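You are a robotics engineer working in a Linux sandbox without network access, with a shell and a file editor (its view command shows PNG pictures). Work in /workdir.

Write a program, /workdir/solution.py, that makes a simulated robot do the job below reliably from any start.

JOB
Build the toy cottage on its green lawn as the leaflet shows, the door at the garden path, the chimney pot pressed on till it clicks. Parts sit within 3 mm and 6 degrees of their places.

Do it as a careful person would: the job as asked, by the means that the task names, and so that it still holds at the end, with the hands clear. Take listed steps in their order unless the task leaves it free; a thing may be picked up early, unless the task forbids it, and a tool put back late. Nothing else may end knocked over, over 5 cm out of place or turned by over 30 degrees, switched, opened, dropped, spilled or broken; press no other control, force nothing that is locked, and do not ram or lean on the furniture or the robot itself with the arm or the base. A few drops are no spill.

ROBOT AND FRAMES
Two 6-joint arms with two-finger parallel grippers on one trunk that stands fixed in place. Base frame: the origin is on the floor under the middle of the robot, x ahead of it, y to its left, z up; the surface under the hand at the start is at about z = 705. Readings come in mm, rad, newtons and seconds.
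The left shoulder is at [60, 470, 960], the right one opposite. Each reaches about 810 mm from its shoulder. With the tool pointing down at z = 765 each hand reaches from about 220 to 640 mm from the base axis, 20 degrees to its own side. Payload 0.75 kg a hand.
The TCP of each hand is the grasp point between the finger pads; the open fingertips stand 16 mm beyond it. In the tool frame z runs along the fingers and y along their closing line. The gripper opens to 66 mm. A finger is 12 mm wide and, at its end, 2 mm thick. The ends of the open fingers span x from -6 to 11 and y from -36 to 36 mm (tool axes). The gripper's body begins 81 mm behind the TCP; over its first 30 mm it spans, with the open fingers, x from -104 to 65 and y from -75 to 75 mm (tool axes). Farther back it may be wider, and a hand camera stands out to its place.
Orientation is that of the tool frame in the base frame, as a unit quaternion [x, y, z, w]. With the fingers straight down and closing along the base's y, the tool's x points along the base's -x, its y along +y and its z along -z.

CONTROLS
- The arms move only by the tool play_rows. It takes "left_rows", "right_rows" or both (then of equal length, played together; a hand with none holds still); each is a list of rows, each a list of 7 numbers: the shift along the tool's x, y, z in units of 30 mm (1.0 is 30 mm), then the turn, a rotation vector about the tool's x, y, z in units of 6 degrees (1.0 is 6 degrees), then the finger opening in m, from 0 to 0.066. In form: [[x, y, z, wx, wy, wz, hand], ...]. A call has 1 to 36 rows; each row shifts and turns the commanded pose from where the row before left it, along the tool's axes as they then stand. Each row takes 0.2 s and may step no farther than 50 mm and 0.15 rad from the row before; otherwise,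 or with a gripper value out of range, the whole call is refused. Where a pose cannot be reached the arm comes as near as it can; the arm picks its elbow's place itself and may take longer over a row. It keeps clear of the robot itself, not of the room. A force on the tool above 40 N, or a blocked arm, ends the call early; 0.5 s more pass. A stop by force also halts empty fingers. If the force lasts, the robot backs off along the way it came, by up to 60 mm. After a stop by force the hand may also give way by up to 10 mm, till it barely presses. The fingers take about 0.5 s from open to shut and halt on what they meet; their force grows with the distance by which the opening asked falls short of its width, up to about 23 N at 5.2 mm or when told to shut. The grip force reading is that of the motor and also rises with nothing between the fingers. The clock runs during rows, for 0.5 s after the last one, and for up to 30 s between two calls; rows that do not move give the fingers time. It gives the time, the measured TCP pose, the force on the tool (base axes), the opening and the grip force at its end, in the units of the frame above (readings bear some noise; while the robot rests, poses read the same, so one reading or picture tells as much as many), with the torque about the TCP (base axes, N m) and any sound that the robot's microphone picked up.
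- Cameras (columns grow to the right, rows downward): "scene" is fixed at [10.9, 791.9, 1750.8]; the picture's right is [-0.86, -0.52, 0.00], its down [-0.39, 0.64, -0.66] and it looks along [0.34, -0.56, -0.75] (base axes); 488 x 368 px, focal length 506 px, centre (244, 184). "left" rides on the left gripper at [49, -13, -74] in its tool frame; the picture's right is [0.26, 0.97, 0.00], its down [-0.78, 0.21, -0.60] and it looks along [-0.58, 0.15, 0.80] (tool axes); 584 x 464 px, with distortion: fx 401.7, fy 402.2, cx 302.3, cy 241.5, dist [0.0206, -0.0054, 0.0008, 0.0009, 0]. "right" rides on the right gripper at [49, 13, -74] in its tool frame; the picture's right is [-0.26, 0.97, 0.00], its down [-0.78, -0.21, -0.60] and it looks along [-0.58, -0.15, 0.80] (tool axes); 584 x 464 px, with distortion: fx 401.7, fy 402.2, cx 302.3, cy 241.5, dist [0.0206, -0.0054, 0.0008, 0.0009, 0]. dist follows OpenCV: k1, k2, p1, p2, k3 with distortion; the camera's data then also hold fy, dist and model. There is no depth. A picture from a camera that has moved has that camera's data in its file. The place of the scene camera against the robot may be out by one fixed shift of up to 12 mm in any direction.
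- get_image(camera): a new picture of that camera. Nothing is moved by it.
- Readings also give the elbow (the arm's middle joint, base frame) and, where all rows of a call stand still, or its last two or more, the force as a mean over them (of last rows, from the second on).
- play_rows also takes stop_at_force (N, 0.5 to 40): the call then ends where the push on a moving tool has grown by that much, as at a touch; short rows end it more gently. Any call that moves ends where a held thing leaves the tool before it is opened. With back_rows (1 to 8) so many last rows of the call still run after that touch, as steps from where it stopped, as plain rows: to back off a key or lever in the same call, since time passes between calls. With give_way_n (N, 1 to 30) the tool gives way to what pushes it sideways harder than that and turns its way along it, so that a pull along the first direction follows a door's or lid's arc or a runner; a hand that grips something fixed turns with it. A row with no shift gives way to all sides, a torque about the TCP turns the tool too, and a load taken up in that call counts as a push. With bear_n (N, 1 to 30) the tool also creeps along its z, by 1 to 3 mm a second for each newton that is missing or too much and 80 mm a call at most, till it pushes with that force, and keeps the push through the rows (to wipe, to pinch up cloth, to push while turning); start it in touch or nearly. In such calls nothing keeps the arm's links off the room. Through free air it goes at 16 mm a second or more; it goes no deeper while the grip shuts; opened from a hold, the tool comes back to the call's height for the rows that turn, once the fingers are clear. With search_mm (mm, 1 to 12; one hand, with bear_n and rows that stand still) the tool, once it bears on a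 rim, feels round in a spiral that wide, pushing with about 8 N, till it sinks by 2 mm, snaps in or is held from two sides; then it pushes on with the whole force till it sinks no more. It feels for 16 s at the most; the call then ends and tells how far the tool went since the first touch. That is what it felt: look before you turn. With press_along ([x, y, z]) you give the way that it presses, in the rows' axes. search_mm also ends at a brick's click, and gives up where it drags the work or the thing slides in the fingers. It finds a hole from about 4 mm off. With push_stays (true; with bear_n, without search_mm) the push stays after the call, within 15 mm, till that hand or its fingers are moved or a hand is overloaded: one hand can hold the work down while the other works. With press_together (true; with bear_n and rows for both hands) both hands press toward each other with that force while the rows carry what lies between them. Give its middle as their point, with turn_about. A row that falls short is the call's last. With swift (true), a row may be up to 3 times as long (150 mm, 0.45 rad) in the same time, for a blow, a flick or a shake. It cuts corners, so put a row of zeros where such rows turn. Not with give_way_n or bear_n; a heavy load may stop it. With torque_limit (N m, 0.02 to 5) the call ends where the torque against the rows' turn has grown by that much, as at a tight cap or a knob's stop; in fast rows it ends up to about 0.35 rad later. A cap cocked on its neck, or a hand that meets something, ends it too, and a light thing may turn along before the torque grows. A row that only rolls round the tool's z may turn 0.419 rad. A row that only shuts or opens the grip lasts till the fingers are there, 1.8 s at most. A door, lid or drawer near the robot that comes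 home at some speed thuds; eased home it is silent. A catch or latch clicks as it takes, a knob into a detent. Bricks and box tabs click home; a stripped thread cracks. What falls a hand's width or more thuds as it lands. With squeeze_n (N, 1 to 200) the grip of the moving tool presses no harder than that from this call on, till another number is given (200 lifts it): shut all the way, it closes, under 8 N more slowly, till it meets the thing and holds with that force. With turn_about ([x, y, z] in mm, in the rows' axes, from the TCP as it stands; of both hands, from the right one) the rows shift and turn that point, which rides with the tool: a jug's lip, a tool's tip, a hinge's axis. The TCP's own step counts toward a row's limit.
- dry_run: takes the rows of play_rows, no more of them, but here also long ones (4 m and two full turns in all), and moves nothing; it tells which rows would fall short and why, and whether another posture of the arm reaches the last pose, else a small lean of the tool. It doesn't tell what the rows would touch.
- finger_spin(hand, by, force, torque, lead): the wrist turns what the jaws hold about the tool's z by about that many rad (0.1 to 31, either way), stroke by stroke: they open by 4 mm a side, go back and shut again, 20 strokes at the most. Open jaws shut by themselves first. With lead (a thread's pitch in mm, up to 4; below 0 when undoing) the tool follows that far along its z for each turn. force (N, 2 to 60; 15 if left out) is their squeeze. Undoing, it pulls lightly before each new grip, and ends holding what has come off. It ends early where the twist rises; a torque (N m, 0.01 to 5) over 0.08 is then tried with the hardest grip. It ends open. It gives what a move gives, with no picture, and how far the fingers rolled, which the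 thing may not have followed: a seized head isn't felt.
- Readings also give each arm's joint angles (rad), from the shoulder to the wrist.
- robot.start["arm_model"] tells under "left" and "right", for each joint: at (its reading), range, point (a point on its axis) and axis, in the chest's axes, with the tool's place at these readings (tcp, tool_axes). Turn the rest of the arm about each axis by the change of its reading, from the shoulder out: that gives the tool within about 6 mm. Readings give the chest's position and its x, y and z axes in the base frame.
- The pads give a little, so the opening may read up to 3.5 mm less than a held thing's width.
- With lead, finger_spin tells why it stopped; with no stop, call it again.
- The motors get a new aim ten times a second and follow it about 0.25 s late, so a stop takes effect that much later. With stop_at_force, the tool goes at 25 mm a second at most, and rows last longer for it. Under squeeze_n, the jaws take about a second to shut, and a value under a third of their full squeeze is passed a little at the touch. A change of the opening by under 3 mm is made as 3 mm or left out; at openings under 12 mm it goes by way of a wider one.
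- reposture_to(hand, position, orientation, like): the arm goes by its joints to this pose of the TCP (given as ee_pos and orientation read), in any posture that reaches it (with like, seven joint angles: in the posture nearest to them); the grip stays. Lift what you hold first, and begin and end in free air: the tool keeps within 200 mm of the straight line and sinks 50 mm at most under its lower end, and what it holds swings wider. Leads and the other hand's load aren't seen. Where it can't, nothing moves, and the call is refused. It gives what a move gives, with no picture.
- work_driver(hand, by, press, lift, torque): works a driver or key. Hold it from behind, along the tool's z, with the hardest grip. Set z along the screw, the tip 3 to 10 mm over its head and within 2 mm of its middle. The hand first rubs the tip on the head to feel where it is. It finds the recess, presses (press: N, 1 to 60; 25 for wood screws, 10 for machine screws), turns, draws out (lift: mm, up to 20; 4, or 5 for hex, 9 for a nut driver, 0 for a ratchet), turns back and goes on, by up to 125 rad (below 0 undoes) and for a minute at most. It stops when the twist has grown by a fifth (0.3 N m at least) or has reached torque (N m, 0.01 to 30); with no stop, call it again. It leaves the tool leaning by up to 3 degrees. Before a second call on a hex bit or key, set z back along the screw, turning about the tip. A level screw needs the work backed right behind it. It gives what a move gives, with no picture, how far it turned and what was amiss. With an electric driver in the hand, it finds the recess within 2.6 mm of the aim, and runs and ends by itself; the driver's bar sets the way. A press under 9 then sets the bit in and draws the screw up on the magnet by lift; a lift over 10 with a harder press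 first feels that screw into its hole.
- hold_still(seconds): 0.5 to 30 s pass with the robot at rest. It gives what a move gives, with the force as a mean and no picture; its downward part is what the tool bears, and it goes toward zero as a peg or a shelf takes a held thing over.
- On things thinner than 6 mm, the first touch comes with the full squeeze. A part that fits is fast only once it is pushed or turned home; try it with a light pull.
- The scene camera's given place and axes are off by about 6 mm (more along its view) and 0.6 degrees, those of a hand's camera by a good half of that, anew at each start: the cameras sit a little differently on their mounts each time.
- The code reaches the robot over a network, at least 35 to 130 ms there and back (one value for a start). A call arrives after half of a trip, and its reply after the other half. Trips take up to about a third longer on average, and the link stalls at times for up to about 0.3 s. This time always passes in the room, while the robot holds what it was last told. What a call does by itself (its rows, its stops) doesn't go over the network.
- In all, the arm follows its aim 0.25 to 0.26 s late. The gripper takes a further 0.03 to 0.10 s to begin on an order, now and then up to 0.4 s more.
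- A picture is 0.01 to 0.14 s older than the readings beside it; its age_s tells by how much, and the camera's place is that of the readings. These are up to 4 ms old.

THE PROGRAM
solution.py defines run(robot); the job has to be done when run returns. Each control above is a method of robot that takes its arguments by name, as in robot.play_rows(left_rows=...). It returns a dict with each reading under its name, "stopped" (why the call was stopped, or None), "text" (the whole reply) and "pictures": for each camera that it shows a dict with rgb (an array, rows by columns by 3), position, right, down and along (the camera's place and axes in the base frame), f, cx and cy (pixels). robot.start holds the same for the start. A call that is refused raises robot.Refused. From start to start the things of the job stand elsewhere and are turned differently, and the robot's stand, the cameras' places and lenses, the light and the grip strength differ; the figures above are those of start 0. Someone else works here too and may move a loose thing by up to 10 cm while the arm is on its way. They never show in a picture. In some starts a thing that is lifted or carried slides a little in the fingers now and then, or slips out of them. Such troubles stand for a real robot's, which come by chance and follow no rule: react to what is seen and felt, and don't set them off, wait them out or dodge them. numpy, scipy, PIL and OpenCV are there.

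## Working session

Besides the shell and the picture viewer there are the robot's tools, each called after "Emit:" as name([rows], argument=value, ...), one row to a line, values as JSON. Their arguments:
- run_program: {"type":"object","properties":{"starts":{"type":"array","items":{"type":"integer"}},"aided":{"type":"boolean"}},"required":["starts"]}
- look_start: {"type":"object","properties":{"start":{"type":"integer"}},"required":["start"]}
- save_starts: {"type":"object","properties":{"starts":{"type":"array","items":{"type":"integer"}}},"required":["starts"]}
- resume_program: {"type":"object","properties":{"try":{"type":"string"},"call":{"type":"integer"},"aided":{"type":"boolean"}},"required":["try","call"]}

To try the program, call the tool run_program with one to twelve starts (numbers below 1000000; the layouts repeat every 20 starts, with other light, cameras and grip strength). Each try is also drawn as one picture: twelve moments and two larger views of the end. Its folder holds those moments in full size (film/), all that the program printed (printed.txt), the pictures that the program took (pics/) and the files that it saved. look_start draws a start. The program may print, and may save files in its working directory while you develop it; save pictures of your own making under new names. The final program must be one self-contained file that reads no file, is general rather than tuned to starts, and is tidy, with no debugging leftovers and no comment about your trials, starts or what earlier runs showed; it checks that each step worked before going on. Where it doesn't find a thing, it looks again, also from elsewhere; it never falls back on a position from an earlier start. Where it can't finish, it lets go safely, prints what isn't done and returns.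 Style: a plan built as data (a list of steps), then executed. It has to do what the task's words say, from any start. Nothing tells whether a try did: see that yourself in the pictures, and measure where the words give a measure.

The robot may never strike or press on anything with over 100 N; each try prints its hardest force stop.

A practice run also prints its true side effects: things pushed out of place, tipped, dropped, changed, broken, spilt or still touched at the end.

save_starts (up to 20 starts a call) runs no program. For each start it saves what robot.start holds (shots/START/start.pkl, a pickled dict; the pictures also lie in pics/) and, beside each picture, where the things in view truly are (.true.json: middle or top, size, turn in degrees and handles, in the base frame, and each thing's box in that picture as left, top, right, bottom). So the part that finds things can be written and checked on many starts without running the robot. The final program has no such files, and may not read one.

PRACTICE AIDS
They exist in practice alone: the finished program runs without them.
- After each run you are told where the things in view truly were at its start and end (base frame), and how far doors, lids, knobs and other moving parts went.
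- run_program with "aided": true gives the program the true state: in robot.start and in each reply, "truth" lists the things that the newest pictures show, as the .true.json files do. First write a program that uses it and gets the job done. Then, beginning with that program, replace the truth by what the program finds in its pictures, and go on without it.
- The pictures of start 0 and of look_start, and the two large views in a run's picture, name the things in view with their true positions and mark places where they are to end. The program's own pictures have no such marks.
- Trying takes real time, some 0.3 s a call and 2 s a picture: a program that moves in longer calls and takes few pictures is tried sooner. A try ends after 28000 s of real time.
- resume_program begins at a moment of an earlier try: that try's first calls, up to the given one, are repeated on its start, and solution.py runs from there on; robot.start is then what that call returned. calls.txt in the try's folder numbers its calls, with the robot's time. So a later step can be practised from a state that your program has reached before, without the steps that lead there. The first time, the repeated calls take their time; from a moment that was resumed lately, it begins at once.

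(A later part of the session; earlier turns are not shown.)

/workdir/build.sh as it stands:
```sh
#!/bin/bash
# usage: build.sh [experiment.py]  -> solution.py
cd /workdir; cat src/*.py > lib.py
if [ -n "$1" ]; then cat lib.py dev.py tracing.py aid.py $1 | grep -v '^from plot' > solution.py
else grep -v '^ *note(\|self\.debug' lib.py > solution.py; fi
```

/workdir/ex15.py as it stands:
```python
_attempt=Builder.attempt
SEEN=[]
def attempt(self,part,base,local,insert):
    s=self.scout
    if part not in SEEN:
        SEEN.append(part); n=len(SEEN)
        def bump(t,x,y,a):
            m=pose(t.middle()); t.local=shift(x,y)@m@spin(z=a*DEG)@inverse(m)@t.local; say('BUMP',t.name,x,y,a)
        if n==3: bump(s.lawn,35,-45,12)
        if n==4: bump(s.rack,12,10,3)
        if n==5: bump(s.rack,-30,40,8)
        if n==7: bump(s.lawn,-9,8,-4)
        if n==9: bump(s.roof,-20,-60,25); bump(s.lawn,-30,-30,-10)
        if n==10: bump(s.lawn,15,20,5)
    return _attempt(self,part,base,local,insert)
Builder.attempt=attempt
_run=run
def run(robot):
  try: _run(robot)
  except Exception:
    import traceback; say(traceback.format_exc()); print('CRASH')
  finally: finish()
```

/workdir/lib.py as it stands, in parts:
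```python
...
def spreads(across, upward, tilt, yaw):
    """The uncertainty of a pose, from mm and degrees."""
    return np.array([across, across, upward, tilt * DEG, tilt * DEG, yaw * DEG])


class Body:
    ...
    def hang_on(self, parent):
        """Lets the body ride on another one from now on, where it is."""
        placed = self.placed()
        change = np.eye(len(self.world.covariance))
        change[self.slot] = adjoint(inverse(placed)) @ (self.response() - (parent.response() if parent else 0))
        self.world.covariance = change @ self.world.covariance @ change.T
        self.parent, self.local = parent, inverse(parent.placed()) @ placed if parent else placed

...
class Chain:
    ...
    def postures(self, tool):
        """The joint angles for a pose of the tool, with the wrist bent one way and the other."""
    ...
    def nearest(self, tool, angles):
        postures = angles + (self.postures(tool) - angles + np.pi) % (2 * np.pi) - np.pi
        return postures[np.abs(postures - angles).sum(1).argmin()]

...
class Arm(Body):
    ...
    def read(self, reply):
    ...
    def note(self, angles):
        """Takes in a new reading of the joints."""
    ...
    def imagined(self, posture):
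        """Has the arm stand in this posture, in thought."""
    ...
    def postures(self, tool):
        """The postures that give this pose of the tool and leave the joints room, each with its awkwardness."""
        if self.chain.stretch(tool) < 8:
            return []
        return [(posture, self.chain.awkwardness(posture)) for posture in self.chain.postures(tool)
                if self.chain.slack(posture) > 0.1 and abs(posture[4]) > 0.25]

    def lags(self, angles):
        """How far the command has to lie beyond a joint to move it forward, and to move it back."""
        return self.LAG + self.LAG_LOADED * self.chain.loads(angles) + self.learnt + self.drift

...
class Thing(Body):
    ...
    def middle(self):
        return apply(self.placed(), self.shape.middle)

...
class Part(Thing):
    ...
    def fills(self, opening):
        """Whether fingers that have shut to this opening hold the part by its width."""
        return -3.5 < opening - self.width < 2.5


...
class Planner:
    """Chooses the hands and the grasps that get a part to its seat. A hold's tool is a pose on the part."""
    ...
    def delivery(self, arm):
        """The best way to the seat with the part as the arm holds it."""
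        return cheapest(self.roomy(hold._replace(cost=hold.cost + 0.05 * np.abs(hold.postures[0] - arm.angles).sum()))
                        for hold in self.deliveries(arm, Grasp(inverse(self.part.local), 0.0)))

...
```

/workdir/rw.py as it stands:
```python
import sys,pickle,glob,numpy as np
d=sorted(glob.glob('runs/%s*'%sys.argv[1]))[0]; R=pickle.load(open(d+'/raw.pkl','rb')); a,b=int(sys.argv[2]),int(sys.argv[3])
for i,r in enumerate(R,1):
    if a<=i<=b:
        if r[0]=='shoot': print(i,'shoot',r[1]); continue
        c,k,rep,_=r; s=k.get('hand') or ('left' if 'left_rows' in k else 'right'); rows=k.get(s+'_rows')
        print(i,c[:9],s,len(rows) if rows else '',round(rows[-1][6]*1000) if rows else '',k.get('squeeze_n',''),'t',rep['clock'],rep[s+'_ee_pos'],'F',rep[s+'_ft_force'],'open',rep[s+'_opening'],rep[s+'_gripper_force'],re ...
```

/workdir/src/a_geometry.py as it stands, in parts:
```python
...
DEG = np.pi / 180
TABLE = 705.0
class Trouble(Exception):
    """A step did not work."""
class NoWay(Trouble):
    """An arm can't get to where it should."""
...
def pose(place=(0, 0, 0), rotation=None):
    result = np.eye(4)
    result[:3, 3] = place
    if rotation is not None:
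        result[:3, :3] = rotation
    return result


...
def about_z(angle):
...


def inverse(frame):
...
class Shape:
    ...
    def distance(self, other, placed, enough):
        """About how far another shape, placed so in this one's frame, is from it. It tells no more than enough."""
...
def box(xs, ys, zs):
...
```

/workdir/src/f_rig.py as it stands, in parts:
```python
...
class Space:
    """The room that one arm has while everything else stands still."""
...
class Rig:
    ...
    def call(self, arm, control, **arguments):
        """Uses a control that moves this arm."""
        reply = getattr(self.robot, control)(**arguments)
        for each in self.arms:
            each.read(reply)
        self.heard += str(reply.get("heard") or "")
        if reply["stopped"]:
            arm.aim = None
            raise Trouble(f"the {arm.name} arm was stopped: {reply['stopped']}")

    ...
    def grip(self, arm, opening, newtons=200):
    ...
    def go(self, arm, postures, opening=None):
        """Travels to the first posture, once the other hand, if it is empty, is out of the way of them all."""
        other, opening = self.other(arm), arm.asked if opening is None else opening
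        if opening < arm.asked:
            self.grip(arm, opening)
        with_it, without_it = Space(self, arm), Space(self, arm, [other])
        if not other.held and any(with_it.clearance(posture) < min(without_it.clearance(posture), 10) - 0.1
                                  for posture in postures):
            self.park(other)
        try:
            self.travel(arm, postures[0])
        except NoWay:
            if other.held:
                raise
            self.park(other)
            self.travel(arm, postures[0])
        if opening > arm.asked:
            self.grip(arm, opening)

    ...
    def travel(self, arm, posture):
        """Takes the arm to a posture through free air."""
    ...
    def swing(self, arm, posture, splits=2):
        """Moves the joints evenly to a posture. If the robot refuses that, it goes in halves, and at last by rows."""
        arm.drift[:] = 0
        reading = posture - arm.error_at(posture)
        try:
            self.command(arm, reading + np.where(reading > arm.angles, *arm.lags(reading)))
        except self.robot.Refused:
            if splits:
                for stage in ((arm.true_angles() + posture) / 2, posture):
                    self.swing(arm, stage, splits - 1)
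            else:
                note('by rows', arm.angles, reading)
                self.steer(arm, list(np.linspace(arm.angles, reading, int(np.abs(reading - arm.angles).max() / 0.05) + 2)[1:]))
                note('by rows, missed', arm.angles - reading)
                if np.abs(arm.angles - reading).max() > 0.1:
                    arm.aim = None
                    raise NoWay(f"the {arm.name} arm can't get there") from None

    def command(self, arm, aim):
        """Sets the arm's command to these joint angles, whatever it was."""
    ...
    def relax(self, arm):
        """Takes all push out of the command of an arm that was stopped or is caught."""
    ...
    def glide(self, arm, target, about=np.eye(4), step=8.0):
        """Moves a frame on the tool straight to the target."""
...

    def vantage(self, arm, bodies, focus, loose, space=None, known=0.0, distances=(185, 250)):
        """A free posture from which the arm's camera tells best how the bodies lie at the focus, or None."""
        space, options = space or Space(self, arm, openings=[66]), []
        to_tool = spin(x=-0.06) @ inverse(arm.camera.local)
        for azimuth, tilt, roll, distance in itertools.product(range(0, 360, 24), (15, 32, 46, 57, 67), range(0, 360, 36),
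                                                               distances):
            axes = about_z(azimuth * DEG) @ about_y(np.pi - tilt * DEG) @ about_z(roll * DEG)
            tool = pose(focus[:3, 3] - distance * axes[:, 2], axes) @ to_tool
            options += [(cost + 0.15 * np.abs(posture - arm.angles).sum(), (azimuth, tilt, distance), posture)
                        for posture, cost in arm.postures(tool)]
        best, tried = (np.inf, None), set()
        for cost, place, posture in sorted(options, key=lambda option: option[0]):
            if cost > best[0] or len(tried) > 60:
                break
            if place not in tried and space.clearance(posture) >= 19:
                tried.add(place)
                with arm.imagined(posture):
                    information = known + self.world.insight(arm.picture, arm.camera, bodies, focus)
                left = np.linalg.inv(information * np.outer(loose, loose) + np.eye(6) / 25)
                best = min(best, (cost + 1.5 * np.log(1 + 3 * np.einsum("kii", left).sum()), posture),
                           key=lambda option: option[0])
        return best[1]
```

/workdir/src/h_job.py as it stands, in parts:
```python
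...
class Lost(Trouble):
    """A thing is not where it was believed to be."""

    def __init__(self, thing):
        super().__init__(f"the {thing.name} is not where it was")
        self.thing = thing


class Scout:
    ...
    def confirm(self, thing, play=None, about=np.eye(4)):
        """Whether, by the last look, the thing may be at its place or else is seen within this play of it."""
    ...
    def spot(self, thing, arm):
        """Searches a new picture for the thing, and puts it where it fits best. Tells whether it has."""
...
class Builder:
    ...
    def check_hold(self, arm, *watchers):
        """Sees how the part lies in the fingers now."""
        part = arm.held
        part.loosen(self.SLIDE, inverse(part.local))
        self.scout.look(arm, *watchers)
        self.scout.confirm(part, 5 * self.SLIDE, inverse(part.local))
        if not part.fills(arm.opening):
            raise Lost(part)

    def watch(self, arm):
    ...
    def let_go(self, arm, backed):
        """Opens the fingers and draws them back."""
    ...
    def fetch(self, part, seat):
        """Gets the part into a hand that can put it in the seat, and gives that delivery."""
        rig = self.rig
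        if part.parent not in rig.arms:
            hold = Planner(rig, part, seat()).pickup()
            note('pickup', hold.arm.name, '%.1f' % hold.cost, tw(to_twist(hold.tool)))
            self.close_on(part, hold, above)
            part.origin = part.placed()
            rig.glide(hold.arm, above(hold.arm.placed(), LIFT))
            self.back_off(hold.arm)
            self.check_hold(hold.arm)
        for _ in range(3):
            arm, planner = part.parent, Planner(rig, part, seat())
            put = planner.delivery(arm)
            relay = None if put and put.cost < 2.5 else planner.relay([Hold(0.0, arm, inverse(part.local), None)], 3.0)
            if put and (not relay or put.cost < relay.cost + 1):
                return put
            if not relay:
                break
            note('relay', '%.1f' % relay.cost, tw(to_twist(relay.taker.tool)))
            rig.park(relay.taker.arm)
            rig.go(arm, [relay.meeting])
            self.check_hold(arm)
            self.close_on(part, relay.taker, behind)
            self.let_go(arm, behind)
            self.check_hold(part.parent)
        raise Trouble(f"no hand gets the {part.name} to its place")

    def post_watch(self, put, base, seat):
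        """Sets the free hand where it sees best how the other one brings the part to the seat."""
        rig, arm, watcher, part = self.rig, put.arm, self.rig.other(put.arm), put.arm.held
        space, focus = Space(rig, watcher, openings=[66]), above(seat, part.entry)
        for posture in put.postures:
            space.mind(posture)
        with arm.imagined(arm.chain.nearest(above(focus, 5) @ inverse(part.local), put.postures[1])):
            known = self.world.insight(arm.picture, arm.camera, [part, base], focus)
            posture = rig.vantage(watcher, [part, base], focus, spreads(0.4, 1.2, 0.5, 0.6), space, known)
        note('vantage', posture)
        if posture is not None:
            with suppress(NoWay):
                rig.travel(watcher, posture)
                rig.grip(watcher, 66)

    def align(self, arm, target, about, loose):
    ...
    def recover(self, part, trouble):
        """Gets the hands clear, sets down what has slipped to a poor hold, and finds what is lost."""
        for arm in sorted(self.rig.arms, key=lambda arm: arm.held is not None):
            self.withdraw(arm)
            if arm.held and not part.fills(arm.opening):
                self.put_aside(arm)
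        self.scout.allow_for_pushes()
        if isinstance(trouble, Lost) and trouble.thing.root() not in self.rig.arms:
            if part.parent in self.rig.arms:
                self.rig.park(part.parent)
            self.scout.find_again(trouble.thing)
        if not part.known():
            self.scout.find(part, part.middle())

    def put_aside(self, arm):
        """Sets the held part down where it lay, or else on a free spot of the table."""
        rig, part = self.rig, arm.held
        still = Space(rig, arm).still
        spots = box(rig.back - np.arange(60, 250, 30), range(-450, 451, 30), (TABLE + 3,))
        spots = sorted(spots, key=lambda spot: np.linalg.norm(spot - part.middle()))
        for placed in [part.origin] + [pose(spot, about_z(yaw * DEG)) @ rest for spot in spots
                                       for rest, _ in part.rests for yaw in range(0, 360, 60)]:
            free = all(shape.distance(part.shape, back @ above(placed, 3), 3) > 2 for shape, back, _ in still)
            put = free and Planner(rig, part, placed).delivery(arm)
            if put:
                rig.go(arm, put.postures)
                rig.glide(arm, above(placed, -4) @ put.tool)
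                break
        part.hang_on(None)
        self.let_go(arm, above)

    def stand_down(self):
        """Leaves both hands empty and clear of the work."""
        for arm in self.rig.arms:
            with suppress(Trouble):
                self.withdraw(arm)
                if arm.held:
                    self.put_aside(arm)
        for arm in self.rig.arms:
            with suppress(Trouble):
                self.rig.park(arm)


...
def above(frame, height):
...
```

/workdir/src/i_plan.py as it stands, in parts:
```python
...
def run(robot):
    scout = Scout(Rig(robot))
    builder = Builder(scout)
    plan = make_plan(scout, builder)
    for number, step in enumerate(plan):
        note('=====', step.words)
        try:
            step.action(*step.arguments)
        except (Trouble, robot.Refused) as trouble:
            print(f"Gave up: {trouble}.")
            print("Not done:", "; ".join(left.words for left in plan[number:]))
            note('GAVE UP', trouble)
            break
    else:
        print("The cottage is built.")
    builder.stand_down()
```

```bash
cd /workdir && cat src/c_world.py src/c_z_search.py
```

```text
# ---------------------------------------------------------------- what is known of the room

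Outline = namedtuple("Outline", "pixels normals inner outer weights blur per_twist owners")
Match = namedtuple("Match", "share count")


def spreads(across, upward, tilt, yaw):
    """The uncertainty of a pose, from mm and degrees."""
    return np.array([across, across, upward, tilt * DEG, tilt * DEG, yaw * DEG])


class Body:
    """A rigid thing whose pose on its parent is known with some uncertainty."""

    def __init__(self, world, name, parent, local, spread, shape=None):
        self.world, self.name, self.parent, self.local, self.shape = world, name, parent, local, shape
        self.slot = world.add(self, spread)

    def root(self):
        return self if self.parent is None else self.parent.root()

    def placed(self):
        return self.local if self.parent is None else self.parent.placed() @ self.local

    def response(self):
        """The twist of the body, in the base frame, for each unit of error in the world's state."""
        result = np.zeros((6, len(self.world.covariance))) if self.parent is None else self.parent.response()
        result[:, self.slot] += adjoint(self.placed())
        return result

    def correct(self, error):
        self.local = self.local @ from_twist(error)

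    def loosen(self, spread, about=np.eye(4)):
        """Allows for the body having moved by about that much, in the given frame on it."""
        moved = adjoint(about) * spread
        self.world.covariance[self.slot, self.slot] += moved @ moved.T

    def put(self, parent, local, spread, about=np.eye(4)):
        """Replaces what is known of the body."""
        self.parent, self.local = parent, local
        self.world.covariance[self.slot] = 0
        self.world.covariance[:, self.slot] = 0
        self.loosen(spread, about)

    def hang_on(self, parent):
        """Lets the body ride on another one from now on, where it is."""
        placed = self.placed()
        change = np.eye(len(self.world.covariance))
        change[self.slot] = adjoint(inverse(placed)) @ (self.response() - (parent.response() if parent else 0))
        self.world.covariance = change @ self.world.covariance @ change.T
        self.parent, self.local = parent, inverse(parent.placed()) @ placed if parent else placed

    def tie(self, other, about, target, spread):
        """Takes in that a frame on the body lies at the target, a pose that rides on the other body."""
        back = inverse(self.placed() @ about)
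        response = self.response() - (other.response() if other else 0)
        self.world.measure(adjoint(back) @ response, to_twist(back @ target), spread)

    def doubt(self, other, about=np.eye(4)):
        """The standard deviations of the pose of a frame on the body, relative to another body."""
        response = adjoint(inverse(self.placed() @ about)) @ (self.response() - other.response())
        return np.sqrt(np.maximum(np.diag(response @ self.world.covariance @ response.T), 0))


class World:
    """A Kalman filter over all bodies, corrected by the outlines that pictures show."""

    POINT_SPACING = 5.0
    POINTS_ALIKE = 8.0

    def __init__(self):
        self.bodies = []
        self.covariance = np.zeros((0, 0))
        self.random = np.random.default_rng(0)

    def add(self, body, spread):
        size = len(self.covariance)
        slot = slice(size, size + len(spread))
        self.covariance = np.pad(self.covariance, (0, len(spread)))
        self.covariance[slot, slot] = np.diag(np.square(spread))
        self.bodies.append(body)
        return slot

    def snapshot(self):
        return [(body.parent, body.local) for body in self.bodies], self.covariance.copy()

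    def restore(self, snapshot):
        for body, (parent, local) in zip(self.bodies, snapshot[0]):
            body.parent, body.local = parent, local
        self.covariance = snapshot[1].copy()

    def correct(self, error):
        for body in self.bodies:
            body.correct(error[body.slot])

    def measure(self, response, residual, spread):
        """Takes in a linear measurement of the state's error."""
        cross = self.covariance @ response.T
        gain = cross @ np.linalg.inv(response @ cross + np.diag(np.square(spread)))
        self.correct(gain @ residual)
        self.covariance = self.covariance - gain @ cross.T

    def cast(self, origin, rays, without=()):
        far, colour = np.full(len(rays), np.inf), np.zeros(len(rays), int)
        for body in self.bodies:
            if body.shape and body not in without:
                back = inverse(body.placed())
                its_far, its_colour = body.shape.cast(apply(back, origin), rays @ back[:3, :3].T)
                colour = np.where(its_far < far, its_colour, colour)
                far = np.minimum(far, its_far)
        return far, colour

    def outline(self, picture, camera, bodies, without=()):
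        """The points of the bodies' outlines at which the picture should show a change of colour."""
        view = camera.placed()
        eye, axes = view[:3, 3], view[:3, :3]
        pieces = []
        for number, body in enumerate(bodies):
            placed = body.placed()
            points, normals, colours, weights = body.shape.outline(apply(inverse(placed), eye),
                                                                   self.POINT_SPACING / picture.focal[0])
            pieces.append(((apply(placed, points) - eye) @ axes, normals @ placed[:3, :3].T @ axes, colours,
                           weights, np.full(len(points), number)))
        points, normals, inner, weights, owners = map(np.concatenate, zip(*pieces))
        pixels, normals = picture.project(points), unit(normals[:, :2])
        keep = np.flatnonzero((points[:, 2] > 15) & picture.holds(pixels))
        sides = np.vstack([pixels[keep] + side * normals[keep] for side in (-0.02, -2.0, 2.5)])
        far, colour = (a.reshape(3, -1) for a in self.cast(eye, picture.rays(sides) @ axes.T, without))
        distance = np.linalg.norm(points[keep], axis=1)
        seen = ((far[0] > distance - 1.5) & (colour[0] == inner[keep]) & (colour[1] == inner[keep])
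                & (colour[2] != inner[keep]) & (far[2] > distance - 10))
        keep, outer = keep[seen], colour[2][seen]
        points, normals, owners = points[keep], normals[keep], owners[keep]
        depth = points[:, 2:]
        pull = normals * picture.focal / depth
        pull = np.hstack([pull, -(pull * points[:, :2]).sum(1, keepdims=True) / depth]) @ axes.T
        per_twist = np.hstack([pull, np.cross(points @ axes.T + eye, pull)])
        blur = np.hypot(0.45, 0.15 * picture.focal[0] / depth[:, 0])
        return Outline(pixels[keep], normals, inner[keep], outer, weights[keep], blur, per_twist, owners)

    def response(self, outline, camera, bodies):
        """How many pixels each point of the outline moves for each unit of error in the state."""
        result, of_camera = np.zeros((len(outline.owners), len(self.covariance))), camera.response()
        for number, body in enumerate(bodies):
            result[outline.owners == number] = outline.per_twist[outline.owners == number] @ (body.response() - of_camera)
        return result

    def insight(self, picture, camera, bodies, frame):
        """For each body, the information on its twist in this frame that a picture would give."""
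        outline = self.outline(picture, camera, bodies)
        rows = outline.per_twist @ adjoint(frame) * (np.sqrt(outline.weights / self.POINTS_ALIKE) / outline.blur)[:, None]
        return np.array([rows[outline.owners == k].T @ rows[outline.owners == k] for k in range(len(bodies))])

    def match(self, picture, camera, bodies, without=()):
        """Corrects the state by a picture, and tells for each body how well its outline fits."""
        before = self.snapshot()
        values, vectors = np.linalg.eigh(self.covariance)
        root = vectors * np.sqrt(np.maximum(values, 0))
        state = np.zeros(len(root))
        for reach in (1.0, 0.25, 0.0):
            outline = self.outline(picture, camera, bodies, without)
            if len(outline.pixels) < 8:
                self.restore(before)
                return {body: Match(0.0, 0.0) for body in bodies}
            response = self.response(outline, camera, bodies) @ root
            doubt = reach * np.minimum(np.linalg.norm(response, axis=1), 25)
            offsets, suits = picture.find_edges(outline.pixels, outline.normals, outline.inner, outline.outer,
                                                int(2.5 * np.percentile(doubt, 95)) + 4)
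            offsets = offsets + (response @ state)[:, None]
            state, information = self.settle(outline, response, offsets, suits, doubt, state, reach == 1.0)
            self.restore(before)
            self.correct(root @ state)
        self.covariance = root @ np.linalg.solve(np.eye(len(root)) + information, root.T)
        near = np.abs(offsets - (response @ state)[:, None]) < 1.0 + outline.blur[:, None]
        fits = (near & (suits > 0.2)).any(1) * outline.weights
        self.debug = (outline, fits, state)
        counts = [outline.weights[outline.owners == k].sum() for k in range(len(bodies))]
        return {body: Match(fits[outline.owners == k].sum() / max(counts[k], 1e-6), counts[k])
                for k, body in enumerate(bodies)}

    def settle(self, outline, response, offsets, suits, doubt, state, widely):
        """The whitened state that best lays the outline on the edges found, and the information gained."""
        values, vectors = np.linalg.eigh(response.T @ response)
        basis = vectors[:, values > 0.5]
        reduced = response @ basis
        offsets = offsets - (response @ state - reduced @ (basis.T @ state))[:, None]
        weights = outline.weights / self.POINTS_ALIKE

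        def likeness(guess, width):
            return suits * np.exp(-0.5 * ((offsets - (guess @ reduced.T)[..., None]) / width[:, None]) ** 2)

        def score(guess, width):
            return np.log(0.08 + likeness(guess, width).sum(-1)) @ weights - 0.5 * (guess ** 2).sum(-1)

        guesses = [basis.T @ state]
        if widely and np.percentile(doubt, 90) > 2.5:
            draws = self.random.normal(size=(400, basis.shape[1]))
            order = np.argsort(-score(draws, np.hypot(1.0, 0.4 * doubt)) - 0.4 * (draws ** 2).sum(1))
            guesses += list(draws[order[:7]])
        results = []
        for number, guess in enumerate(guesses):
            for share in (1.0, 0.7, 0.5, 0.35, 0.25, 0.17, 0.1, 0.05, 0.0, 0.0, 0.0)[2 if number else 0:]:
                width = np.hypot(1.6 * outline.blur, share * doubt)
                like = likeness(guess, width)
                like /= 0.08 + like.sum(1, keepdims=True)
                strength = weights * (1.6 / width) ** 2
                information = (reduced.T * (strength * like.sum(1))) @ reduced
                guess = np.linalg.solve(np.eye(len(guess)) + information,
                                        reduced.T @ (strength * (like * offsets).sum(1)))
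            results.append((score(guess, width), guess, information))
        _, guess, information = max(results, key=lambda result: result[0])
        return basis @ guess, basis @ information @ basis.T


Find = namedtuple("Find", "score placed")


class Search:
    """Finds where a shape would explain those colours of a picture that nothing known explains."""

    STRIDE = 2

    def __init__(self, world, picture, camera, without):
        self.picture, self.view = picture, camera.placed()
        self.eye = self.view[:3, 3]
        chances = picture.chances()[::self.STRIDE, ::self.STRIDE]
        pixels = np.indices(chances.shape[:2])[::-1].reshape(2, -1).T * self.STRIDE
        far, colour = world.cast(self.eye, self.rays(pixels), without)
        known = (np.isfinite(far) & (colour != COLOURS.index("wood"))).reshape(chances.shape[:2])
        self.open = ~known * (1 - chances[..., COLOURS.index("black")])
        self.chances = chances * ~known[..., None]

    def rays(self, pixels):
        return self.picture.rays(pixels) @ self.view[:3, :3].T

    def pixels(self, points):
        return self.picture.project((points - self.eye) @ self.view[:3, :3])

    def seeds(self, colour, height):
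        """Points at that height, behind the patches of the colour, the largest first."""
        patches = cv2.morphologyEx(np.uint8(self.chances[..., colour] > 0.5), cv2.MORPH_OPEN, np.ones((2, 2)))
        _, _, stats, middles = cv2.connectedComponentsWithStats(patches)
        rays = self.rays(middles[1:][np.argsort(-stats[1:, cv2.CC_STAT_AREA])] * self.STRIDE)
        rays = rays[rays[:, 2] < -0.2]
        return self.eye + rays * (height - self.eye[2]) / rays[:, 2:]

    def template(self, shape, placed, key):
        """Points that sample the shape's picture and a rim around it, their colours, and what each counts for."""
        corners = self.pixels(apply(placed, shape.points))
        pitch = min(np.sqrt(np.prod(np.ptp(corners, axis=0) + 4) / 500), max(5.0, np.ptp(corners, axis=0).max() / 70))
        grid = np.stack(np.meshgrid(*map(np.arange, corners.min(0) - 2 * pitch, corners.max(0) + 3 * pitch,
                                         [pitch] * 2)), -1)
        rays, back = self.rays(grid.reshape(-1, 2)), inverse(placed)
        far, colours = shape.cast(apply(back, self.eye), rays @ back[:3, :3].T)
        inside = np.isfinite(far)
        used = cv2.dilate(np.uint8(inside.reshape(grid.shape[:2])), np.ones((3, 3))).ravel() > 0
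        far = np.where(inside, far, np.linalg.norm(apply(placed, shape.middle) - self.eye))
        colours = np.where(inside, colours, key)
        counts = np.where(inside, 1.0, -0.7) / np.sqrt(np.bincount(colours, inside)[colours] + 1)
        return (self.eye + rays * far[:, None])[used], colours[used], counts[used] / max(counts[inside].sum(), 1)

    def slide(self, shape, placed, key, span, blurred=None):
        """The best fit among level shifts of up to the span. On a blurred picture only the inside counts."""
        points, colours, counts = self.template(shape, placed, key)
        steps = np.linspace(-span, span, 5 if blurred is None else 9)
        shifts = box(steps, steps, (0,))
        pixels = self.pixels(points + shifts[:, None])
        shown = self.picture.holds(pixels, 1)
        columns, rows = np.moveaxis((pixels / self.STRIDE + 0.5).astype(int) * shown[..., None], -1, 0)
        areas = np.maximum(counts, 0)
        if blurred is None:
            scores = shown * self.chances[rows, columns, colours] @ counts - 0.2 * shown * self.open[rows, columns] @ areas
        else:
            scores = shown * blurred[rows, columns, colours] @ areas
        return Find(scores.max(), pose(shifts[scores.argmax()]) @ placed)

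    def places(self, shape, colour, rest, turns, allowed):
        """The best fits, the very best first. The shape lies as at rest, but shifted and turned."""
        key = COLOURS.index(colour)
        anchor = apply(rest, shape.middles[shape.colours == key].mean(0))
        span, rough, found = 0.4 * shape.radius, [], []
        blurred = cv2.GaussianBlur(self.chances, (0, 0),
                                   span / 8 * self.picture.focal[0] / (self.eye[2] - anchor[2]) / self.STRIDE)
        for seed in [seed for seed in self.seeds(key, anchor[2]) if allowed(seed)][:6]:
            fits = [self.slide(shape, pose(seed, about_z(yaw)) @ pose(-anchor) @ rest, key, span, blurred)
                    for yaw in np.arange(0, 360 / turns, 15) * DEG]
            rough += sorted(fits, key=lambda fit: -fit.score)[:3]
        for fit in sorted(rough, key=lambda fit: -fit.score)[:9]:
            for step in (1 / 4, 1 / 8, 1 / 20):
                middle = pose(apply(fit.placed, shape.middle))
                fit = max((self.slide(shape, middle @ spin(z=way * step * 26 * DEG) @ inverse(middle) @ fit.placed, key,
                                      step * span) for way in (-1, 0, 1)), key=lambda fit: fit.score)
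            found.append(fit)
        return sorted(found, key=lambda fit: -fit.score)
```

```bash
cd /workdir && grep -c 'vantage None' runs/02[4-9]*/trace.txt runs/03[01]*/trace.txt | grep -v ':0'; sed -n '/===== set the roof/,$p' runs/032_start111/trace.txt | grep -v '^  match\|^   spot' | cut -c1-150 | grep -v '^feel' | tail -42; python3 rw.py 032_start111 585 606 | cut -c1-170; sed -n '/===== set the roof/,$p' runs/032_start112/trace.txt | grep -v '^  match\|^   spot' | cut -c1-150 | sed -n '12,30p'
```

```text
runs/024_start25/trace.txt:2
runs/024_start28/trace.txt:1
runs/024_start30/trace.txt:1
runs/024_start32/trace.txt:1
runs/025_start37/trace.txt:1
runs/025_start38/trace.txt:2
runs/025_start45/trace.txt:1
runs/025_start49/trace.txt:1
runs/026_start42/trace.txt:1
runs/027_start42/trace.txt:1
runs/027_start48/trace.txt:2
runs/028_start50/trace.txt:1
runs/028_start52/trace.txt:1
runs/028_start57/trace.txt:1
runs/029_start40/trace.txt:1
runs/030_start101/trace.txt:1
runs/030_start104/trace.txt:1
runs/030_start105/trace.txt:2
runs/030_start108/trace.txt:1
runs/030_start109/trace.txt:1
runs/031_start108/trace.txt:2
runs/031_start31/trace.txt:1
  call 567 play_rows stopped None ['stops so far: 1, the hardest at 41 N']
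  call 568 play_rows stopped None ['stops so far: 1, the hardest at 41 N']
  call 569 play_rows stopped None ['stops so far: 1, the hardest at 41 N']
  call 570 play_rows stopped None ['stops so far: 1, the hardest at 41 N']
  call 571 play_rows stopped None ['stops so far: 1, the hardest at 41 N']
  call 572 play_rows stopped stopped in row 2 (right hand): the force on the tool passed its limit at 41 N (the readings are from after the stop); the
TROUBLE the right arm was stopped: stopped in row 2 (right hand): the force on the tool passed its limit at 41 N (the readings are from after the stop
  call 573 reposture_to stopped None ['stops so far: 2, the hardest at 41 N']
  call 574 play_rows stopped None ['stops so far: 2, the hardest at 41 N']
  call 575 play_rows stopped None ['stops so far: 2, the hardest at 41 N']
put right 0.0 [  -4.99   -0.18   63.81 -179.56   -0.27   -0.76]
  call 576 reposture_to stopped None ['stops so far: 2, the hardest at 41 N']
vantage None
  call 579 play_rows stopped None ['stops so far: 2, the hardest at 41 N']
align 0 [3.28 1.57 2.48 0.11 0.51 0.35]
  call 582 play_rows stopped None ['stops so far: 2, the hardest at 41 N']
  call 583 play_rows stopped None ['stops so far: 2, the hardest at 41 N']
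  call 584 play_rows stopped None ['stops so far: 2, the hardest at 41 N']
align 1 [0.29 0.47 0.28 0.08 0.75 0.04]
  call 587 play_rows stopped None ['stops so far: 2, the hardest at 41 N']
  call 588 play_rows stopped None ['stops so far: 2, the hardest at 41 N']
  call 589 play_rows stopped None ['stops so far: 2, the hardest at 41 N']
  call 590 play_rows stopped None ['stops so far: 2, the hardest at 41 N']
  call 591 play_rows stopped None ['stops so far: 2, the hardest at 41 N']
  call 592 play_rows stopped None ['stops so far: 2, the hardest at 41 N']
  call 593 play_rows stopped None ['stops so far: 2, the hardest at 41 N']
ease [ 2.48  0.83  5.74  0.21 -0.71  0.16] [ 2.7  8.3 36.7]
  call 594 play_rows stopped None ['stops so far: 2, the hardest at 41 N']
  call 595 play_rows stopped None ['stops so far: 2, the hardest at 41 N']
  call 596 play_rows stopped None ['stops so far: 2, the hardest at 41 N']
  call 597 play_rows stopped None ['stops so far: 2, the hardest at 41 N']
  call 598 play_rows stopped stopped in row 3 (right hand): the force on the tool passed its limit at 42 N (the readings are from after the stop); the
TROUBLE the right arm was stopped: stopped in row 3 (right hand): the force on the tool passed its limit at 42 N (the readings are from after the stop
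GAVE UP the right arm was stopped: stopped in row 3 (right hand): the force on the tool passed its limit at 42 N (the readings are from after the stop
  call 599 reposture_to stopped None ['stops so far: 3, the hardest at 42 N']
  call 600 play_rows stopped None ['stops so far: 3, the hardest at 42 N']
  call 601 play_rows stopped None ['stops so far: 3, the hardest at 42 N']
  call 602 reposture_to stopped None ['stops so far: 3, the hardest at 42 N']
  call 603 reposture_to stopped None ['stops so far: 3, the hardest at 42 N']
  call 604 play_rows stopped stopped in row 6 (right hand): the force on the tool passed its limit at 52 N (the readings are from after the stop); the
  call 605 reposture_to stopped None ['stops so far: 4, the hardest at 52 N']
cpu 42.522405524
585 shoot right
586 shoot left
587 play_rows right 3 0  t 601.3 [288.1, -79.3, 875.9] F [-6.0, -11.3, 13.2] open 27.6 23.3  
588 play_rows right 3 0  t 602.4 [286.8, -79.4, 876.5] F [-0.2, -0.3, -10.5] open 27.6 24.1  
589 play_rows right 2 0  t 603.4 [288.7, -80.1, 876.9] F [2.4, 5.0, -8.8] open 27.6 23.8  
590 play_rows right 2 0  t 604.3 [287.0, -79.0, 877.0] F [5.6, 8.5, -6.3] open 27.6 24.1  
591 play_rows right 3 0  t 605.5 [287.2, -78.6, 875.8] F [2.7, 6.6, 27.4] open 27.6 24.4  
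592 play_rows right 2 0  t 606.4 [287.2, -78.6, 875.7] F [-1.2, 2.0, 28.4] open 27.6 24.4  
593 play_rows right 2 0  t 607.4 [287.5, -78.1, 875.7] F [2.7, 8.3, 36.7] open 27.6 24.2  
594 play_rows right 2 0  t 608.4 [287.6, -78.1, 875.7] F [-5.2, -2.7, 33.0] open 27.6 23.8  
595 play_rows right 2 0  t 609.3 [287.3, -78.1, 875.7] F [-4.8, -8.4, 31.9] open 27.6 23.7  
596 play_rows right 2 0  t 610.3 [287.5, -78.3, 875.6] F [0.4, 6.9, 38.2] open 27.6 23.7  
597 play_rows right 3 0  t 611.4 [288.8, -76.2, 875.8] F [-14.0, -20.3, 29.3] open 27.6 24.0  
598 play_rows right 3 0  t 612.6 [288.6, -75.9, 875.9] F [2.6, 4.6, 5.3] open 27.6 24.4  stopped in row 3 (right hand): the force on the tool passed its limit at 42 N (th
599 reposture right    t 613.3 [288.6, -75.9, 875.9] F [1.2, 2.3, 7.1] open 27.6 24.1  
600 play_rows right 3 0 200 t 614.5 [288.6, -76.0, 875.9] F [0.1, 2.3, 9.1] open 27.6 23.7  
601 play_rows right 6 0  t 616.3 [287.3, -78.1, 902.4] F [1.4, 2.2, -9.4] open 27.6 24.0  
602 reposture right    t 618.0 [271.3, -318.2, 879.3] F [11.3, 8.1, -5.0] open 27.6 23.4  
603 reposture right    t 619.1 [275.1, -314.7, 799.6] F [3.2, 1.6, 4.2] open 27.6 23.9  
604 play_rows right 6 0  t 620.8 [274.1, -316.9, 775.2] F [-3.7, -2.0, 3.0] open 27.8 24.2  stopped in row 6 (right hand): the force on the tool passed its limit at 52 N 
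605 reposture right    t 622.5 [331.9, -402.2, 1006.1] F [1.3, 0.9, -10.7] open 27.6 24.3  
vantage [ 1.2   0.4   1.78 -0.79  0.71  1.71]
align 0 [2.94 0.62 0.5  0.43 0.48 0.14]
align 1 [0.17 0.38 0.57 0.01 0.15 0.04]
ease [ 2.89 -1.26  3.02 -0.27 -0.65 -0.37] [6.6 5.5 5.5]
feel [ 1.93 -1.4   2.72 -0.11 -0.57 -0.17] [-11.8 -11.1   0.3]
ease [ 2.28 -1.88  6.33 -0.22 -0.71 -0.13] [15.7 15.6 13.8]
feel [ 1.32 -1.4   6.47 -0.12 -0.5  -0.07] [-14.2 -14.9   5.4]
feel [ 1.49 -1.1   6.47 -0.14 -0.5  -0.04] [ 8.4  7.4 13.1]
feel [ 1.84 -1.2   6.4  -0.12 -0.57 -0.16] [-2.5 -2.  10.4]
feel [ 2.8  -1.21  6.06 -0.17 -0.6  -0.07] [-13.  -14.8   6.1]
feel [-0.52  1.37  7.11 -0.11 -0.18  0.08] [21.5 22.4  2.7]
feel [ 3.16 -2.39  5.9  -0.22 -0.92 -0.34] [-14.9 -14.7   6. ]
feel [ 2.37 -1.31  6.05 -0.18 -0.7   0.  ] [-11.6 -12.1   7.6]
feel [-0.84  0.29  6.61  0.03 -0.22  0.15] [20.4 23.   2.7]
TROUBLE the roof is caught
TROUBLE no hand gets the roof to its place
TROUBLE no hand gets the roof to its place
TROUBLE no hand gets the roof to its place
TROUBLE no hand gets the roof to its place
```

```bash
cd /workdir && for f in runs/02[5-9]*/trace.txt runs/03[01]*/trace.txt; do awk -v f=$(basename $(dirname $f)) '/^=====/{s=$0} /^put /{p=$2" "$3} /^vantage None/{getline; getline l2; print f, substr(s,7,22), p, "|", substr($0,22,90)}' $f; done | sed 's/ finger [^ ]*//g; s/ panel / /g' | cut -c1-150
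```

```text
025_start37 slide in the back wall left 0.3 |  left lawn 0.99/108 post 0.64/38 post 0.69/19 blue 0.97/106
025_start38 stand post 1 in a sock left 0.2 | left lawn 1.00/41 post 0.49/111 roof 1.00/58
025_start38 stand post 3 in a sock left 0.1 |  left lawn 0.99/95 post 0.94/15 post 0.92/24 post 0.81/120 post 1.00/14 white 1.00/4
025_start45 stand post 3 in a sock left 0.1 |  left lawn 0.99/117 post 0.75/43 post 1.00/7 post 0.82/105
025_start49 stand post 1 in a sock right 0.7 | right lawn 1.00/115 post 0.91/67 post 0.75/3 post 0.75/3
026_start42 stand post 4 in a sock left 0.1 |  left lawn 1.00/80 post 0.74/41 post 0.80/112 yellow 0.91/41 blue 0.76/41 fing
027_start42 stand post 4 in a sock left 0.1 |  left lawn 1.00/78 post 0.72/41 post 0.74/113 yellow 0.95/41 blue 0.81/41 fing
027_start48 stand post 1 in a sock left 0.3 | left lawn 0.99/133 post 0.84/80 roof 1.00/19
027_start48 stand post 3 in a sock left 0.1 |  left lawn 0.99/82 post 0.78/44 post 1.00/3 post 0.56/86 roof 0.73/14 finge
028_start50 stand post 4 in a sock left 0.1 |  left lawn 0.99/49 post 0.94/29 post 0.87/106 blue 1.00/15
028_start52 stand post 3 in a sock left 0.1 |  left lawn 1.00/145 post 0.78/48 post 0.63/79 roof 0.62/4
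028_start57 slide in the back wall left 0.4 |  left lawn 0.99/105 post 0.74/38 post 0.71/17 blue 0.91/113
029_start40 stand post 3 in a sock left 0.2 |  left lawn 0.99/97 post 0.96/52 post 0.52/87 post 0.86/7
030_start101 stand post 4 in a sock left 0.1 |  left lawn 1.00/70 post 0.95/39 post 0.90/104 white 0.76/33 yellow 1.00/37 blu
030_start104 stand post 4 in a sock left 0.1 |  left lawn 1.00/109 post 0.91/19 post 0.87/106 yellow 1.00/11 blue 0.71/7 fing
030_start105 stand post 3 in a sock left 0.1 |  left lawn 1.00/136 post 0.79/42 post 1.00/20 post 0.94/105
030_start105 stand post 4 in a sock left 0.1 |  left lawn 0.99/42 post 0.91/30 post 0.90/113 yellow 0.80/34 blue 0.89/37 whit
030_start108 stand post 4 in a sock left 0.1 |  left lawn 1.00/79 post 0.85/45 post 0.86/6 post 1.00/26 post 0.55/80 roof 1.00/12
030_start109 stand post 1 in a sock right 0.6 | right lawn 1.00/117 post 0.91/73 post 0.83/6 post 0.33/3
031_start108 stand post 1 in a sock left 0.3 | left lawn 0.99/136 post 0.91/79 roof 1.00/17
031_start108 stand post 3 in a sock left 0.1 |  left lawn 0.99/80 post 0.92/48 post 0.89/8 post 0.51/88 roof 0.84/12 finge
031_start31 set the roof on right 0.2 |  right roof 0.97/189
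```

```bash
cd /workdir && grep -n 'class Trouble' -B2 -A10 src/a_geometry.py; python3 - <<'E'
def sub(f,a,b):
    s=open(f).read(); assert s.count(a)==1,(f,a,s.count(a)); open(f,'w').write(s.replace(a,b))
f='src/f_rig.py'
sub(f,'''        reply = getattr(self.robot, control)(**arguments)
''','''        try:
            reply = getattr(self.robot, control)(**arguments)
        except self.robot.Refused as refusal:
            raise NoWay(f"the {arm.name} arm was refused a move: {refusal}") from None
''')
sub(f,'''        except self.robot.Refused:
            if splits:''','''        except NoWay:
            if splits:''')
sub(f,'''        arm.drift[:] = 0
        self.command(arm, arm.angles + arm.lags(arm.angles).mean(0))
''','''        arm.drift[:], arm.aim = 0, arm.angles
        with suppress(NoWay):
            self.command(arm, arm.angles + arm.lags(arm.angles).mean(0))
''')
sub(f,'''    def vantage(self, arm, bodies, focus, loose, space=None, known=0.0, distances=(185, 250)):
        """A free posture from which the arm's camera tells best how the bodies lie at the focus, or None."""
        space, options = space or Space(self, arm, openings=[66]), []
''','''    def vantage(self, space, bodies, focus, known, distances):
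        """The free posture from which the camera adds most to what is known of the bodies at the focus, or None."""
        arm, options, loose = space.arm, [], spreads(0.4, 1.2, 0.5, 0.6)
''')
f='src/h_job.py'
sub(f,'''            posture = rig.vantage(watcher, [part, base], focus, spreads(0.4, 1.2, 0.5, 0.6), space, known)
        note('vantage', posture)
        if posture is not None:
            with suppress(NoWay):
                rig.travel(watcher, posture)
                rig.grip(watcher, 66)
''','''        for distances in ((185, 250), (320, 400)):
            with arm.imagined(ready):
                posture = rig.vantage(space, [part, base], focus, known, distances)
            note('vantage', posture)
            if posture is not None:
                with suppress(NoWay):
                    rig.travel(watcher, posture)
                    rig.grip(watcher, 66)
                    return
''')
sub(f,'''        with arm.imagined(arm.chain.nearest(above(focus, 5) @ inverse(part.local), put.postures[1])):
''','''        ready = arm.chain.nearest(above(focus, 5) @ inverse(part.local), put.postures[1])
        with arm.imagined(ready):
''')
sub(f,'''    def __init__(self, thing):
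        super().__init__(f"the {thing.name} is not where it was")
        self.thing = thing
''','''    WORDS = "is not where it was"

    def __init__(self, thing):
        super().__init__(f"the {thing.name} {self.WORDS}")
        self.thing = thing


class PoorHold(Lost):
    """A part has slipped in or from the fingers, or can't get to its seat the way that it is held."""

    WORDS = "is not held as it has to be"
''')
sub(f,'''        self.scout.confirm(part, 5 * self.SLIDE, inverse(part.local))
        if not part.fills(arm.opening):
            raise Lost(part)
''','''        self.scout.confirm(part, 5 * self.SLIDE, inverse(part.local))
        if not part.fills(arm.opening):
            raise PoorHold(part)
''')
sub(f,'''        raise Trouble(f"no hand gets the {part.name} to its place")
''','''        raise PoorHold(part)
''')
sub(f,'''sets down what has slipped to a poor hold''','''sets down what is poorly held''')
sub(f,'''            if arm.held and not part.fills(arm.opening):
''','''            if arm.held and isinstance(trouble, PoorHold):
''')
s=open(f).read(); a=s.index('    def put_aside'); b=s.index('    def stand_down')
s=s[:a]+'''    def carry_off(self, arm):
        """Carries the held part over the place where it lay, or else over a free spot. Gives the tool's pose there."""
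        rig, part = self.rig, arm.held
        still = Space(rig, arm).still
        spots = box(rig.back - np.arange(60, 250, 30), range(-450, 451, 30), (TABLE,))
        spots = sorted(spots, key=lambda spot: np.linalg.norm(spot - part.middle()))
        for placed in [part.origin] + [pose(spot, about_z(yaw * DEG)) @ rest for spot in spots
                                       for rest, _ in part.rests for yaw in range(0, 360, 60)]:
            free = all(shape.distance(part.shape, back @ above(placed, 6), 3) > 2 for shape, back, _ in still)
            put = free and Planner(rig, part, above(placed, 3)).delivery(arm)
            if put:
                with suppress(NoWay):
                    rig.go(arm, put.postures)
                    return placed @ put.tool
        raise Trouble(f"there is no place to set the {part.name} down")

    def put_aside(self, arm):
        """Sets the held part down and lets it go."""
        tool = self.carry_off(arm)
        try:
            self.rig.glide(arm, above(tool, -1), step=5.0)
        except Trouble:
            self.rig.relax(arm)
        arm.held.hang_on(None)
        self.let_go(arm, above)

'''+s[b:]
open(f,'w').write(s)
sub('src/i_plan.py','except (Trouble, robot.Refused) as trouble','except Trouble as trouble')
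E
grep -n 'vantage(' src/*.py *.py | grep -v '^lib\|^solution' | cut -c1-120 | head; ./build.sh ex15.py && python3 -c "import solution"; rm -f trace.txt
```

```text
20-
21-
22:class Trouble(Exception):
23-    """A step did not work."""
24-
25-
26-class NoWay(Trouble):
27-    """An arm can't get to where it should."""
28-
29-
30-# ---------------------------------------------------------------- poses
31-
32-def turn(vector):
src/f_rig.py:264:    def vantage(self, space, bodies, focus, known, distances):
src/h_job.py:264:                posture = rig.vantage(space, [part, base], focus, known, distances)
ex7.py:36:    rig.travel(L,rig.vantage(L,[lawn],lawn.placed(),loose,distances=(300,))); rig.see(L,[lawn]+L.fingers)
ex7.py:37:    rig.travel(L,rig.vantage(L,posts,posts[1].placed()@shift(z=80),loose,distances=(250,))); rig.see(L,posts+p
ex7.py:41:    rig.travel(R,rig.vantage(R,[lawn],lawn.placed(),loose,distances=(300,))); rig.see(R,[lawn]+R.fingers)
ex7.py:50:    rig.travel(R,rig.vantage(R,[lawn,post],S,loose))
ex8.py:7:    rig.travel(R,rig.vantage(R,[roof],roof.placed()@shift(z=40),loose,distances=(300,))); job.look(R)
ex8.py:44:    rig.grip(R,66); rig.travel(R,rig.vantage(R,[pot,roof],pot.placed(),loose)); pot.loosen(spreads(1,3,3,3)); 
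ex8.py:47:    rig.travel(L,rig.vantage(L,[lawn],lawn.placed(),loose,distances=(300,))); job.look(L)
```

Emit:
run_program(starts=[110,111,112], aided=true)

```text
start 110: the program ran to its end; ended at 619 s after 570 calls; force stops 0; side effects: none; picture: runs/033_start110/film.png
truly, at the start (base frame, mm): cottage lawn middle [439.0, 127.0, 716.0], turned -158.0 degrees; grooved corner post middle [362.0, 322.0, 760.0], turned -89.0 degrees; grooved corner post middle [414.0, 323.0, 760.0], turned -89.0 degrees; grooved corner post middle [466.0, 324.0, 760.0], turned -89.0 degrees; grooved corner post middle [518.0, 325.0, 760.0], turned -89.0 degrees; cottage blue window panel middle [465.0, 464.0, 748.0], turned -89.0 degrees; cottage short side panel middle [357.0, 462.0, 748.0], turned -89.0 degrees; cottage short side panel middle [519.0, 465.0, 748.0], turned -89.0 degrees; cottage yellow door panel middle [411.0, 463.0, 748.0], turned -89.0 degrees; cottage roof middle [452.0, -139.0, 752.0], turned 54.0 degrees; chimney pot middle [442.0, -289.0, 720.0], turned -90.0 degrees; wooden play tray middle [438.0, 419.0, 716.0], turned -89.0 degrees; wooden play tray middle [455.0, -166.0, 712.0], turned -90.0 degrees; leaflet middle [741.0, 293.0, 838.0], turned -106.0 degrees; blue stacking ring middle [635.0, -70.0, 714.0], turned -90.0 degrees
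truly, at the end (base frame, mm): cottage lawn middle [439.0, 127.0, 716.0], turned -158.0 degrees; grooved corner post middle [404.0, 70.0, 761.0], turned -158.0 degrees; grooved corner post middle [374.0, 144.0, 761.0], turned -68.0 degrees; cottage short side panel middle [389.0, 107.0, 764.0], turned -67.0 degrees; cottage roof middle [440.0, 129.0, 843.0], turned 22.0 degrees; chimney pot middle [440.0, 129.0, 888.0], turned -124.0 degrees; wooden play tray middle [438.0, 419.0, 716.0], turned -89.0 degrees; glockenspiel mallet middle [562.0, -470.0, 713.0], turned -90.0 degrees; wooden play tray middle [455.0, -166.0, 712.0], turned -90.0 degrees; toy glockenspiel middle [650.0, -470.0, 718.0], turned -90.0 degrees; green hexagon block middle [658.0, -299.0, 724.0], turned -39.0 degrees
truly, parts that move: left birch drawer slides from 0 (shut) to 304 (open) mm: 0 at the start, 0 to 0 on the way, 0 at the end; top grey drawer slides from 0 (shut) to 296 (open) mm: 0 at the start, 0 to 0 on the way, 0 at the end
post: the lawn is not where it was
post: the post is not where it was
blue panel: the blue panel is not where it was
roof: the roof is not where it was
roof: the lawn is not where it was
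roof: the roof is not held as it has to be
pot: the lawn is not where it was
The cottage is built.

start 111: the program ran to its end; ended at 619 s after 562 calls; force stops 0; side effects: none; picture: runs/033_start111/film.png
truly, at the start (base frame, mm): cottage lawn middle [314.0, -53.0, 716.0], turned -100.0 degrees; grooved corner post middle [260.0, 173.0, 760.0], turned -91.0 degrees; grooved corner post middle [312.0, 171.0, 760.0], turned -91.0 degrees; grooved corner post middle [364.0, 170.0, 760.0], turned -91.0 degrees; grooved corner post middle [416.0, 169.0, 760.0], turned -91.0 degrees; cottage blue window panel middle [368.0, 310.0, 748.0], turned -91.0 degrees; cottage short side panel middle [260.0, 313.0, 748.0], turned -91.0 degrees; cottage short side panel middle [422.0, 309.0, 748.0], turned -91.0 degrees; cottage yellow door panel middle [314.0, 311.0, 748.0], turned -91.0 degrees; cottage roof middle [281.0, -311.0, 752.0], turned -96.0 degrees; chimney pot middle [332.0, -442.0, 720.0], turned 17.0 degrees; wooden play tray middle [340.0, 266.0, 716.0], turned -91.0 degrees; blue stacking ring middle [535.0, -220.0, 714.0], turned -90.0 degrees; wooden play tray middle [322.0, -345.0, 712.0], turned -88.0 degrees; leaflet middle [657.0, 143.0, 838.0], turned -83.0 degrees; green stacking ring middle [615.0, -165.0, 714.0], turned -90.0 degrees
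truly, at the end (base frame, mm): cottage lawn middle [314.0, -53.0, 716.0], turned -100.0 degrees; grooved corner post middle [265.0, -101.0, 761.0], turned -9.0 degrees; grooved corner post middle [284.0, 8.0, 761.0], turned 170.0 degrees; grooved corner post middle [363.0, -5.0, 761.0], turned -100.0 degrees; cottage short side panel middle [324.0, 2.0, 764.0], turned -10.0 degrees; cottage yellow door panel middle [275.0, -45.0, 764.0], turned -99.0 degrees; cottage roof middle [315.0, -53.0, 843.0], turned -100.0 degrees; chimney pot middle [315.0, -53.0, 888.0], turned 129.0 degrees; wooden play tray middle [322.0, -345.0, 712.0], turned -88.0 degrees; wooden play tray middle [340.0, 267.0, 716.0], turned -92.0 degrees; green hexagon block middle [558.0, -449.0, 724.0], turned -39.0 degrees; blue cylinder block middle [558.0, -343.0, 724.0], turned -73.0 degrees; yellow triangle block middle [585.0, -393.0, 724.0], turned -56.0 degrees; red cube block middle [580.0, -290.0, 721.0], turned -90.0 degrees; blue stacking ring middle [535.0, -220.0, 714.0], turned -90.0 degrees; glockenspiel mallet middle [462.0, -620.0, 713.0], turned -90.0 degrees
truly, parts that move: shape sorter lid turns from 0 (shut) to 115 (open) degrees: -0 at the start, -0 to -0 on the way, -0 at the end
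post: the lawn is not where it was
post: the post is not where it was
blue panel: the blue panel is not where it was
white panel: the lawn is not where it was
roof: the roof is not where it was
roof: the lawn is not where it was
The cottage is built.

start 112: the program ran to its end; ended at 614 s after 551 calls; force stops 0; side effects: none; picture: runs/033_start112/film.png
truly, at the start (base frame, mm): cottage lawn middle [473.0, 45.0, 716.0], turned 77.0 degrees; grooved corner post middle [407.0, 285.0, 760.0], turned -90.0 degrees; grooved corner post middle [459.0, 285.0, 760.0], turned -90.0 degrees; grooved corner post middle [511.0, 285.0, 760.0], turned -90.0 degrees; grooved corner post middle [563.0, 285.0, 760.0], turned -90.0 degrees; cottage blue window panel middle [512.0, 425.0, 748.0], turned -90.0 degrees; cottage short side panel middle [404.0, 425.0, 748.0], turned -90.0 degrees; cottage short side panel middle [566.0, 425.0, 748.0], turned -90.0 degrees; cottage yellow door panel middle [458.0, 425.0, 748.0], turned -90.0 degrees; cottage roof middle [519.0, -215.0, 752.0], turned -100.0 degrees; chimney pot middle [388.0, -162.0, 720.0], turned -144.0 degrees; wooden play tray middle [485.0, 380.0, 716.0], turned -90.0 degrees; wooden play tray middle [485.0, -245.0, 712.0], turned -92.0 degrees; top grey drawer middle [474.0, 536.0, 567.0], slid to 0.0 (shut 0.0, open 296.0); left birch drawer middle [481.0, 94.0, 591.0], slid to 0.0 (shut 0.0, open 304.0); blue stacking ring middle [685.0, -120.0, 714.0], turned -90.0 degrees
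truly, at the end (base frame, mm): cottage lawn middle [473.0, 45.0, 716.0], turned 77.0 degrees; cottage roof middle [472.0, 43.0, 843.0], turned -103.0 degrees; chimney pot middle [472.0, 43.0, 888.0], turned -145.0 degrees; wooden play tray middle [483.0, 380.0, 716.0], turned -90.0 degrees; wooden play tray middle [485.0, -245.0, 712.0], turned -92.0 degrees; glockenspiel mallet middle [612.0, -520.0, 713.0], turned -90.0 degrees; middle birch drawer middle [481.0, -328.0, 591.0], slid to 0.0 (shut 0.0, open 304.0)
truly, parts that move: top grey drawer slides from 0 (shut) to 296 (open) mm: 0 at the start, 0 to 0 on the way, 0 at the end; left birch drawer slides from 0 (shut) to 304 (open) mm: 0 at the start, 0 to 0 on the way, 0 at the end; middle birch drawer slides from 0 (shut) to 304 (open) mm: 0 at the start, 0 to 0 on the way, 0 at the end; middle grey drawer slides from 0 (shut) to 296 (open) mm: 0 at the start, 0 to 0 on the way, 0 at the end; shape sorter lid turns from 0 (shut) to 115 (open) degrees: -0 at the start, -0 to -0 on the way, -0 at the end
post: the lawn is not where it was
post: the post is not where it was
blue panel: the blue panel is not where it was
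white panel: the lawn is not where it was
roof: the roof is not where it was
roof: the lawn is not where it was
pot: the lawn is not where it was
The cottage is built.
```

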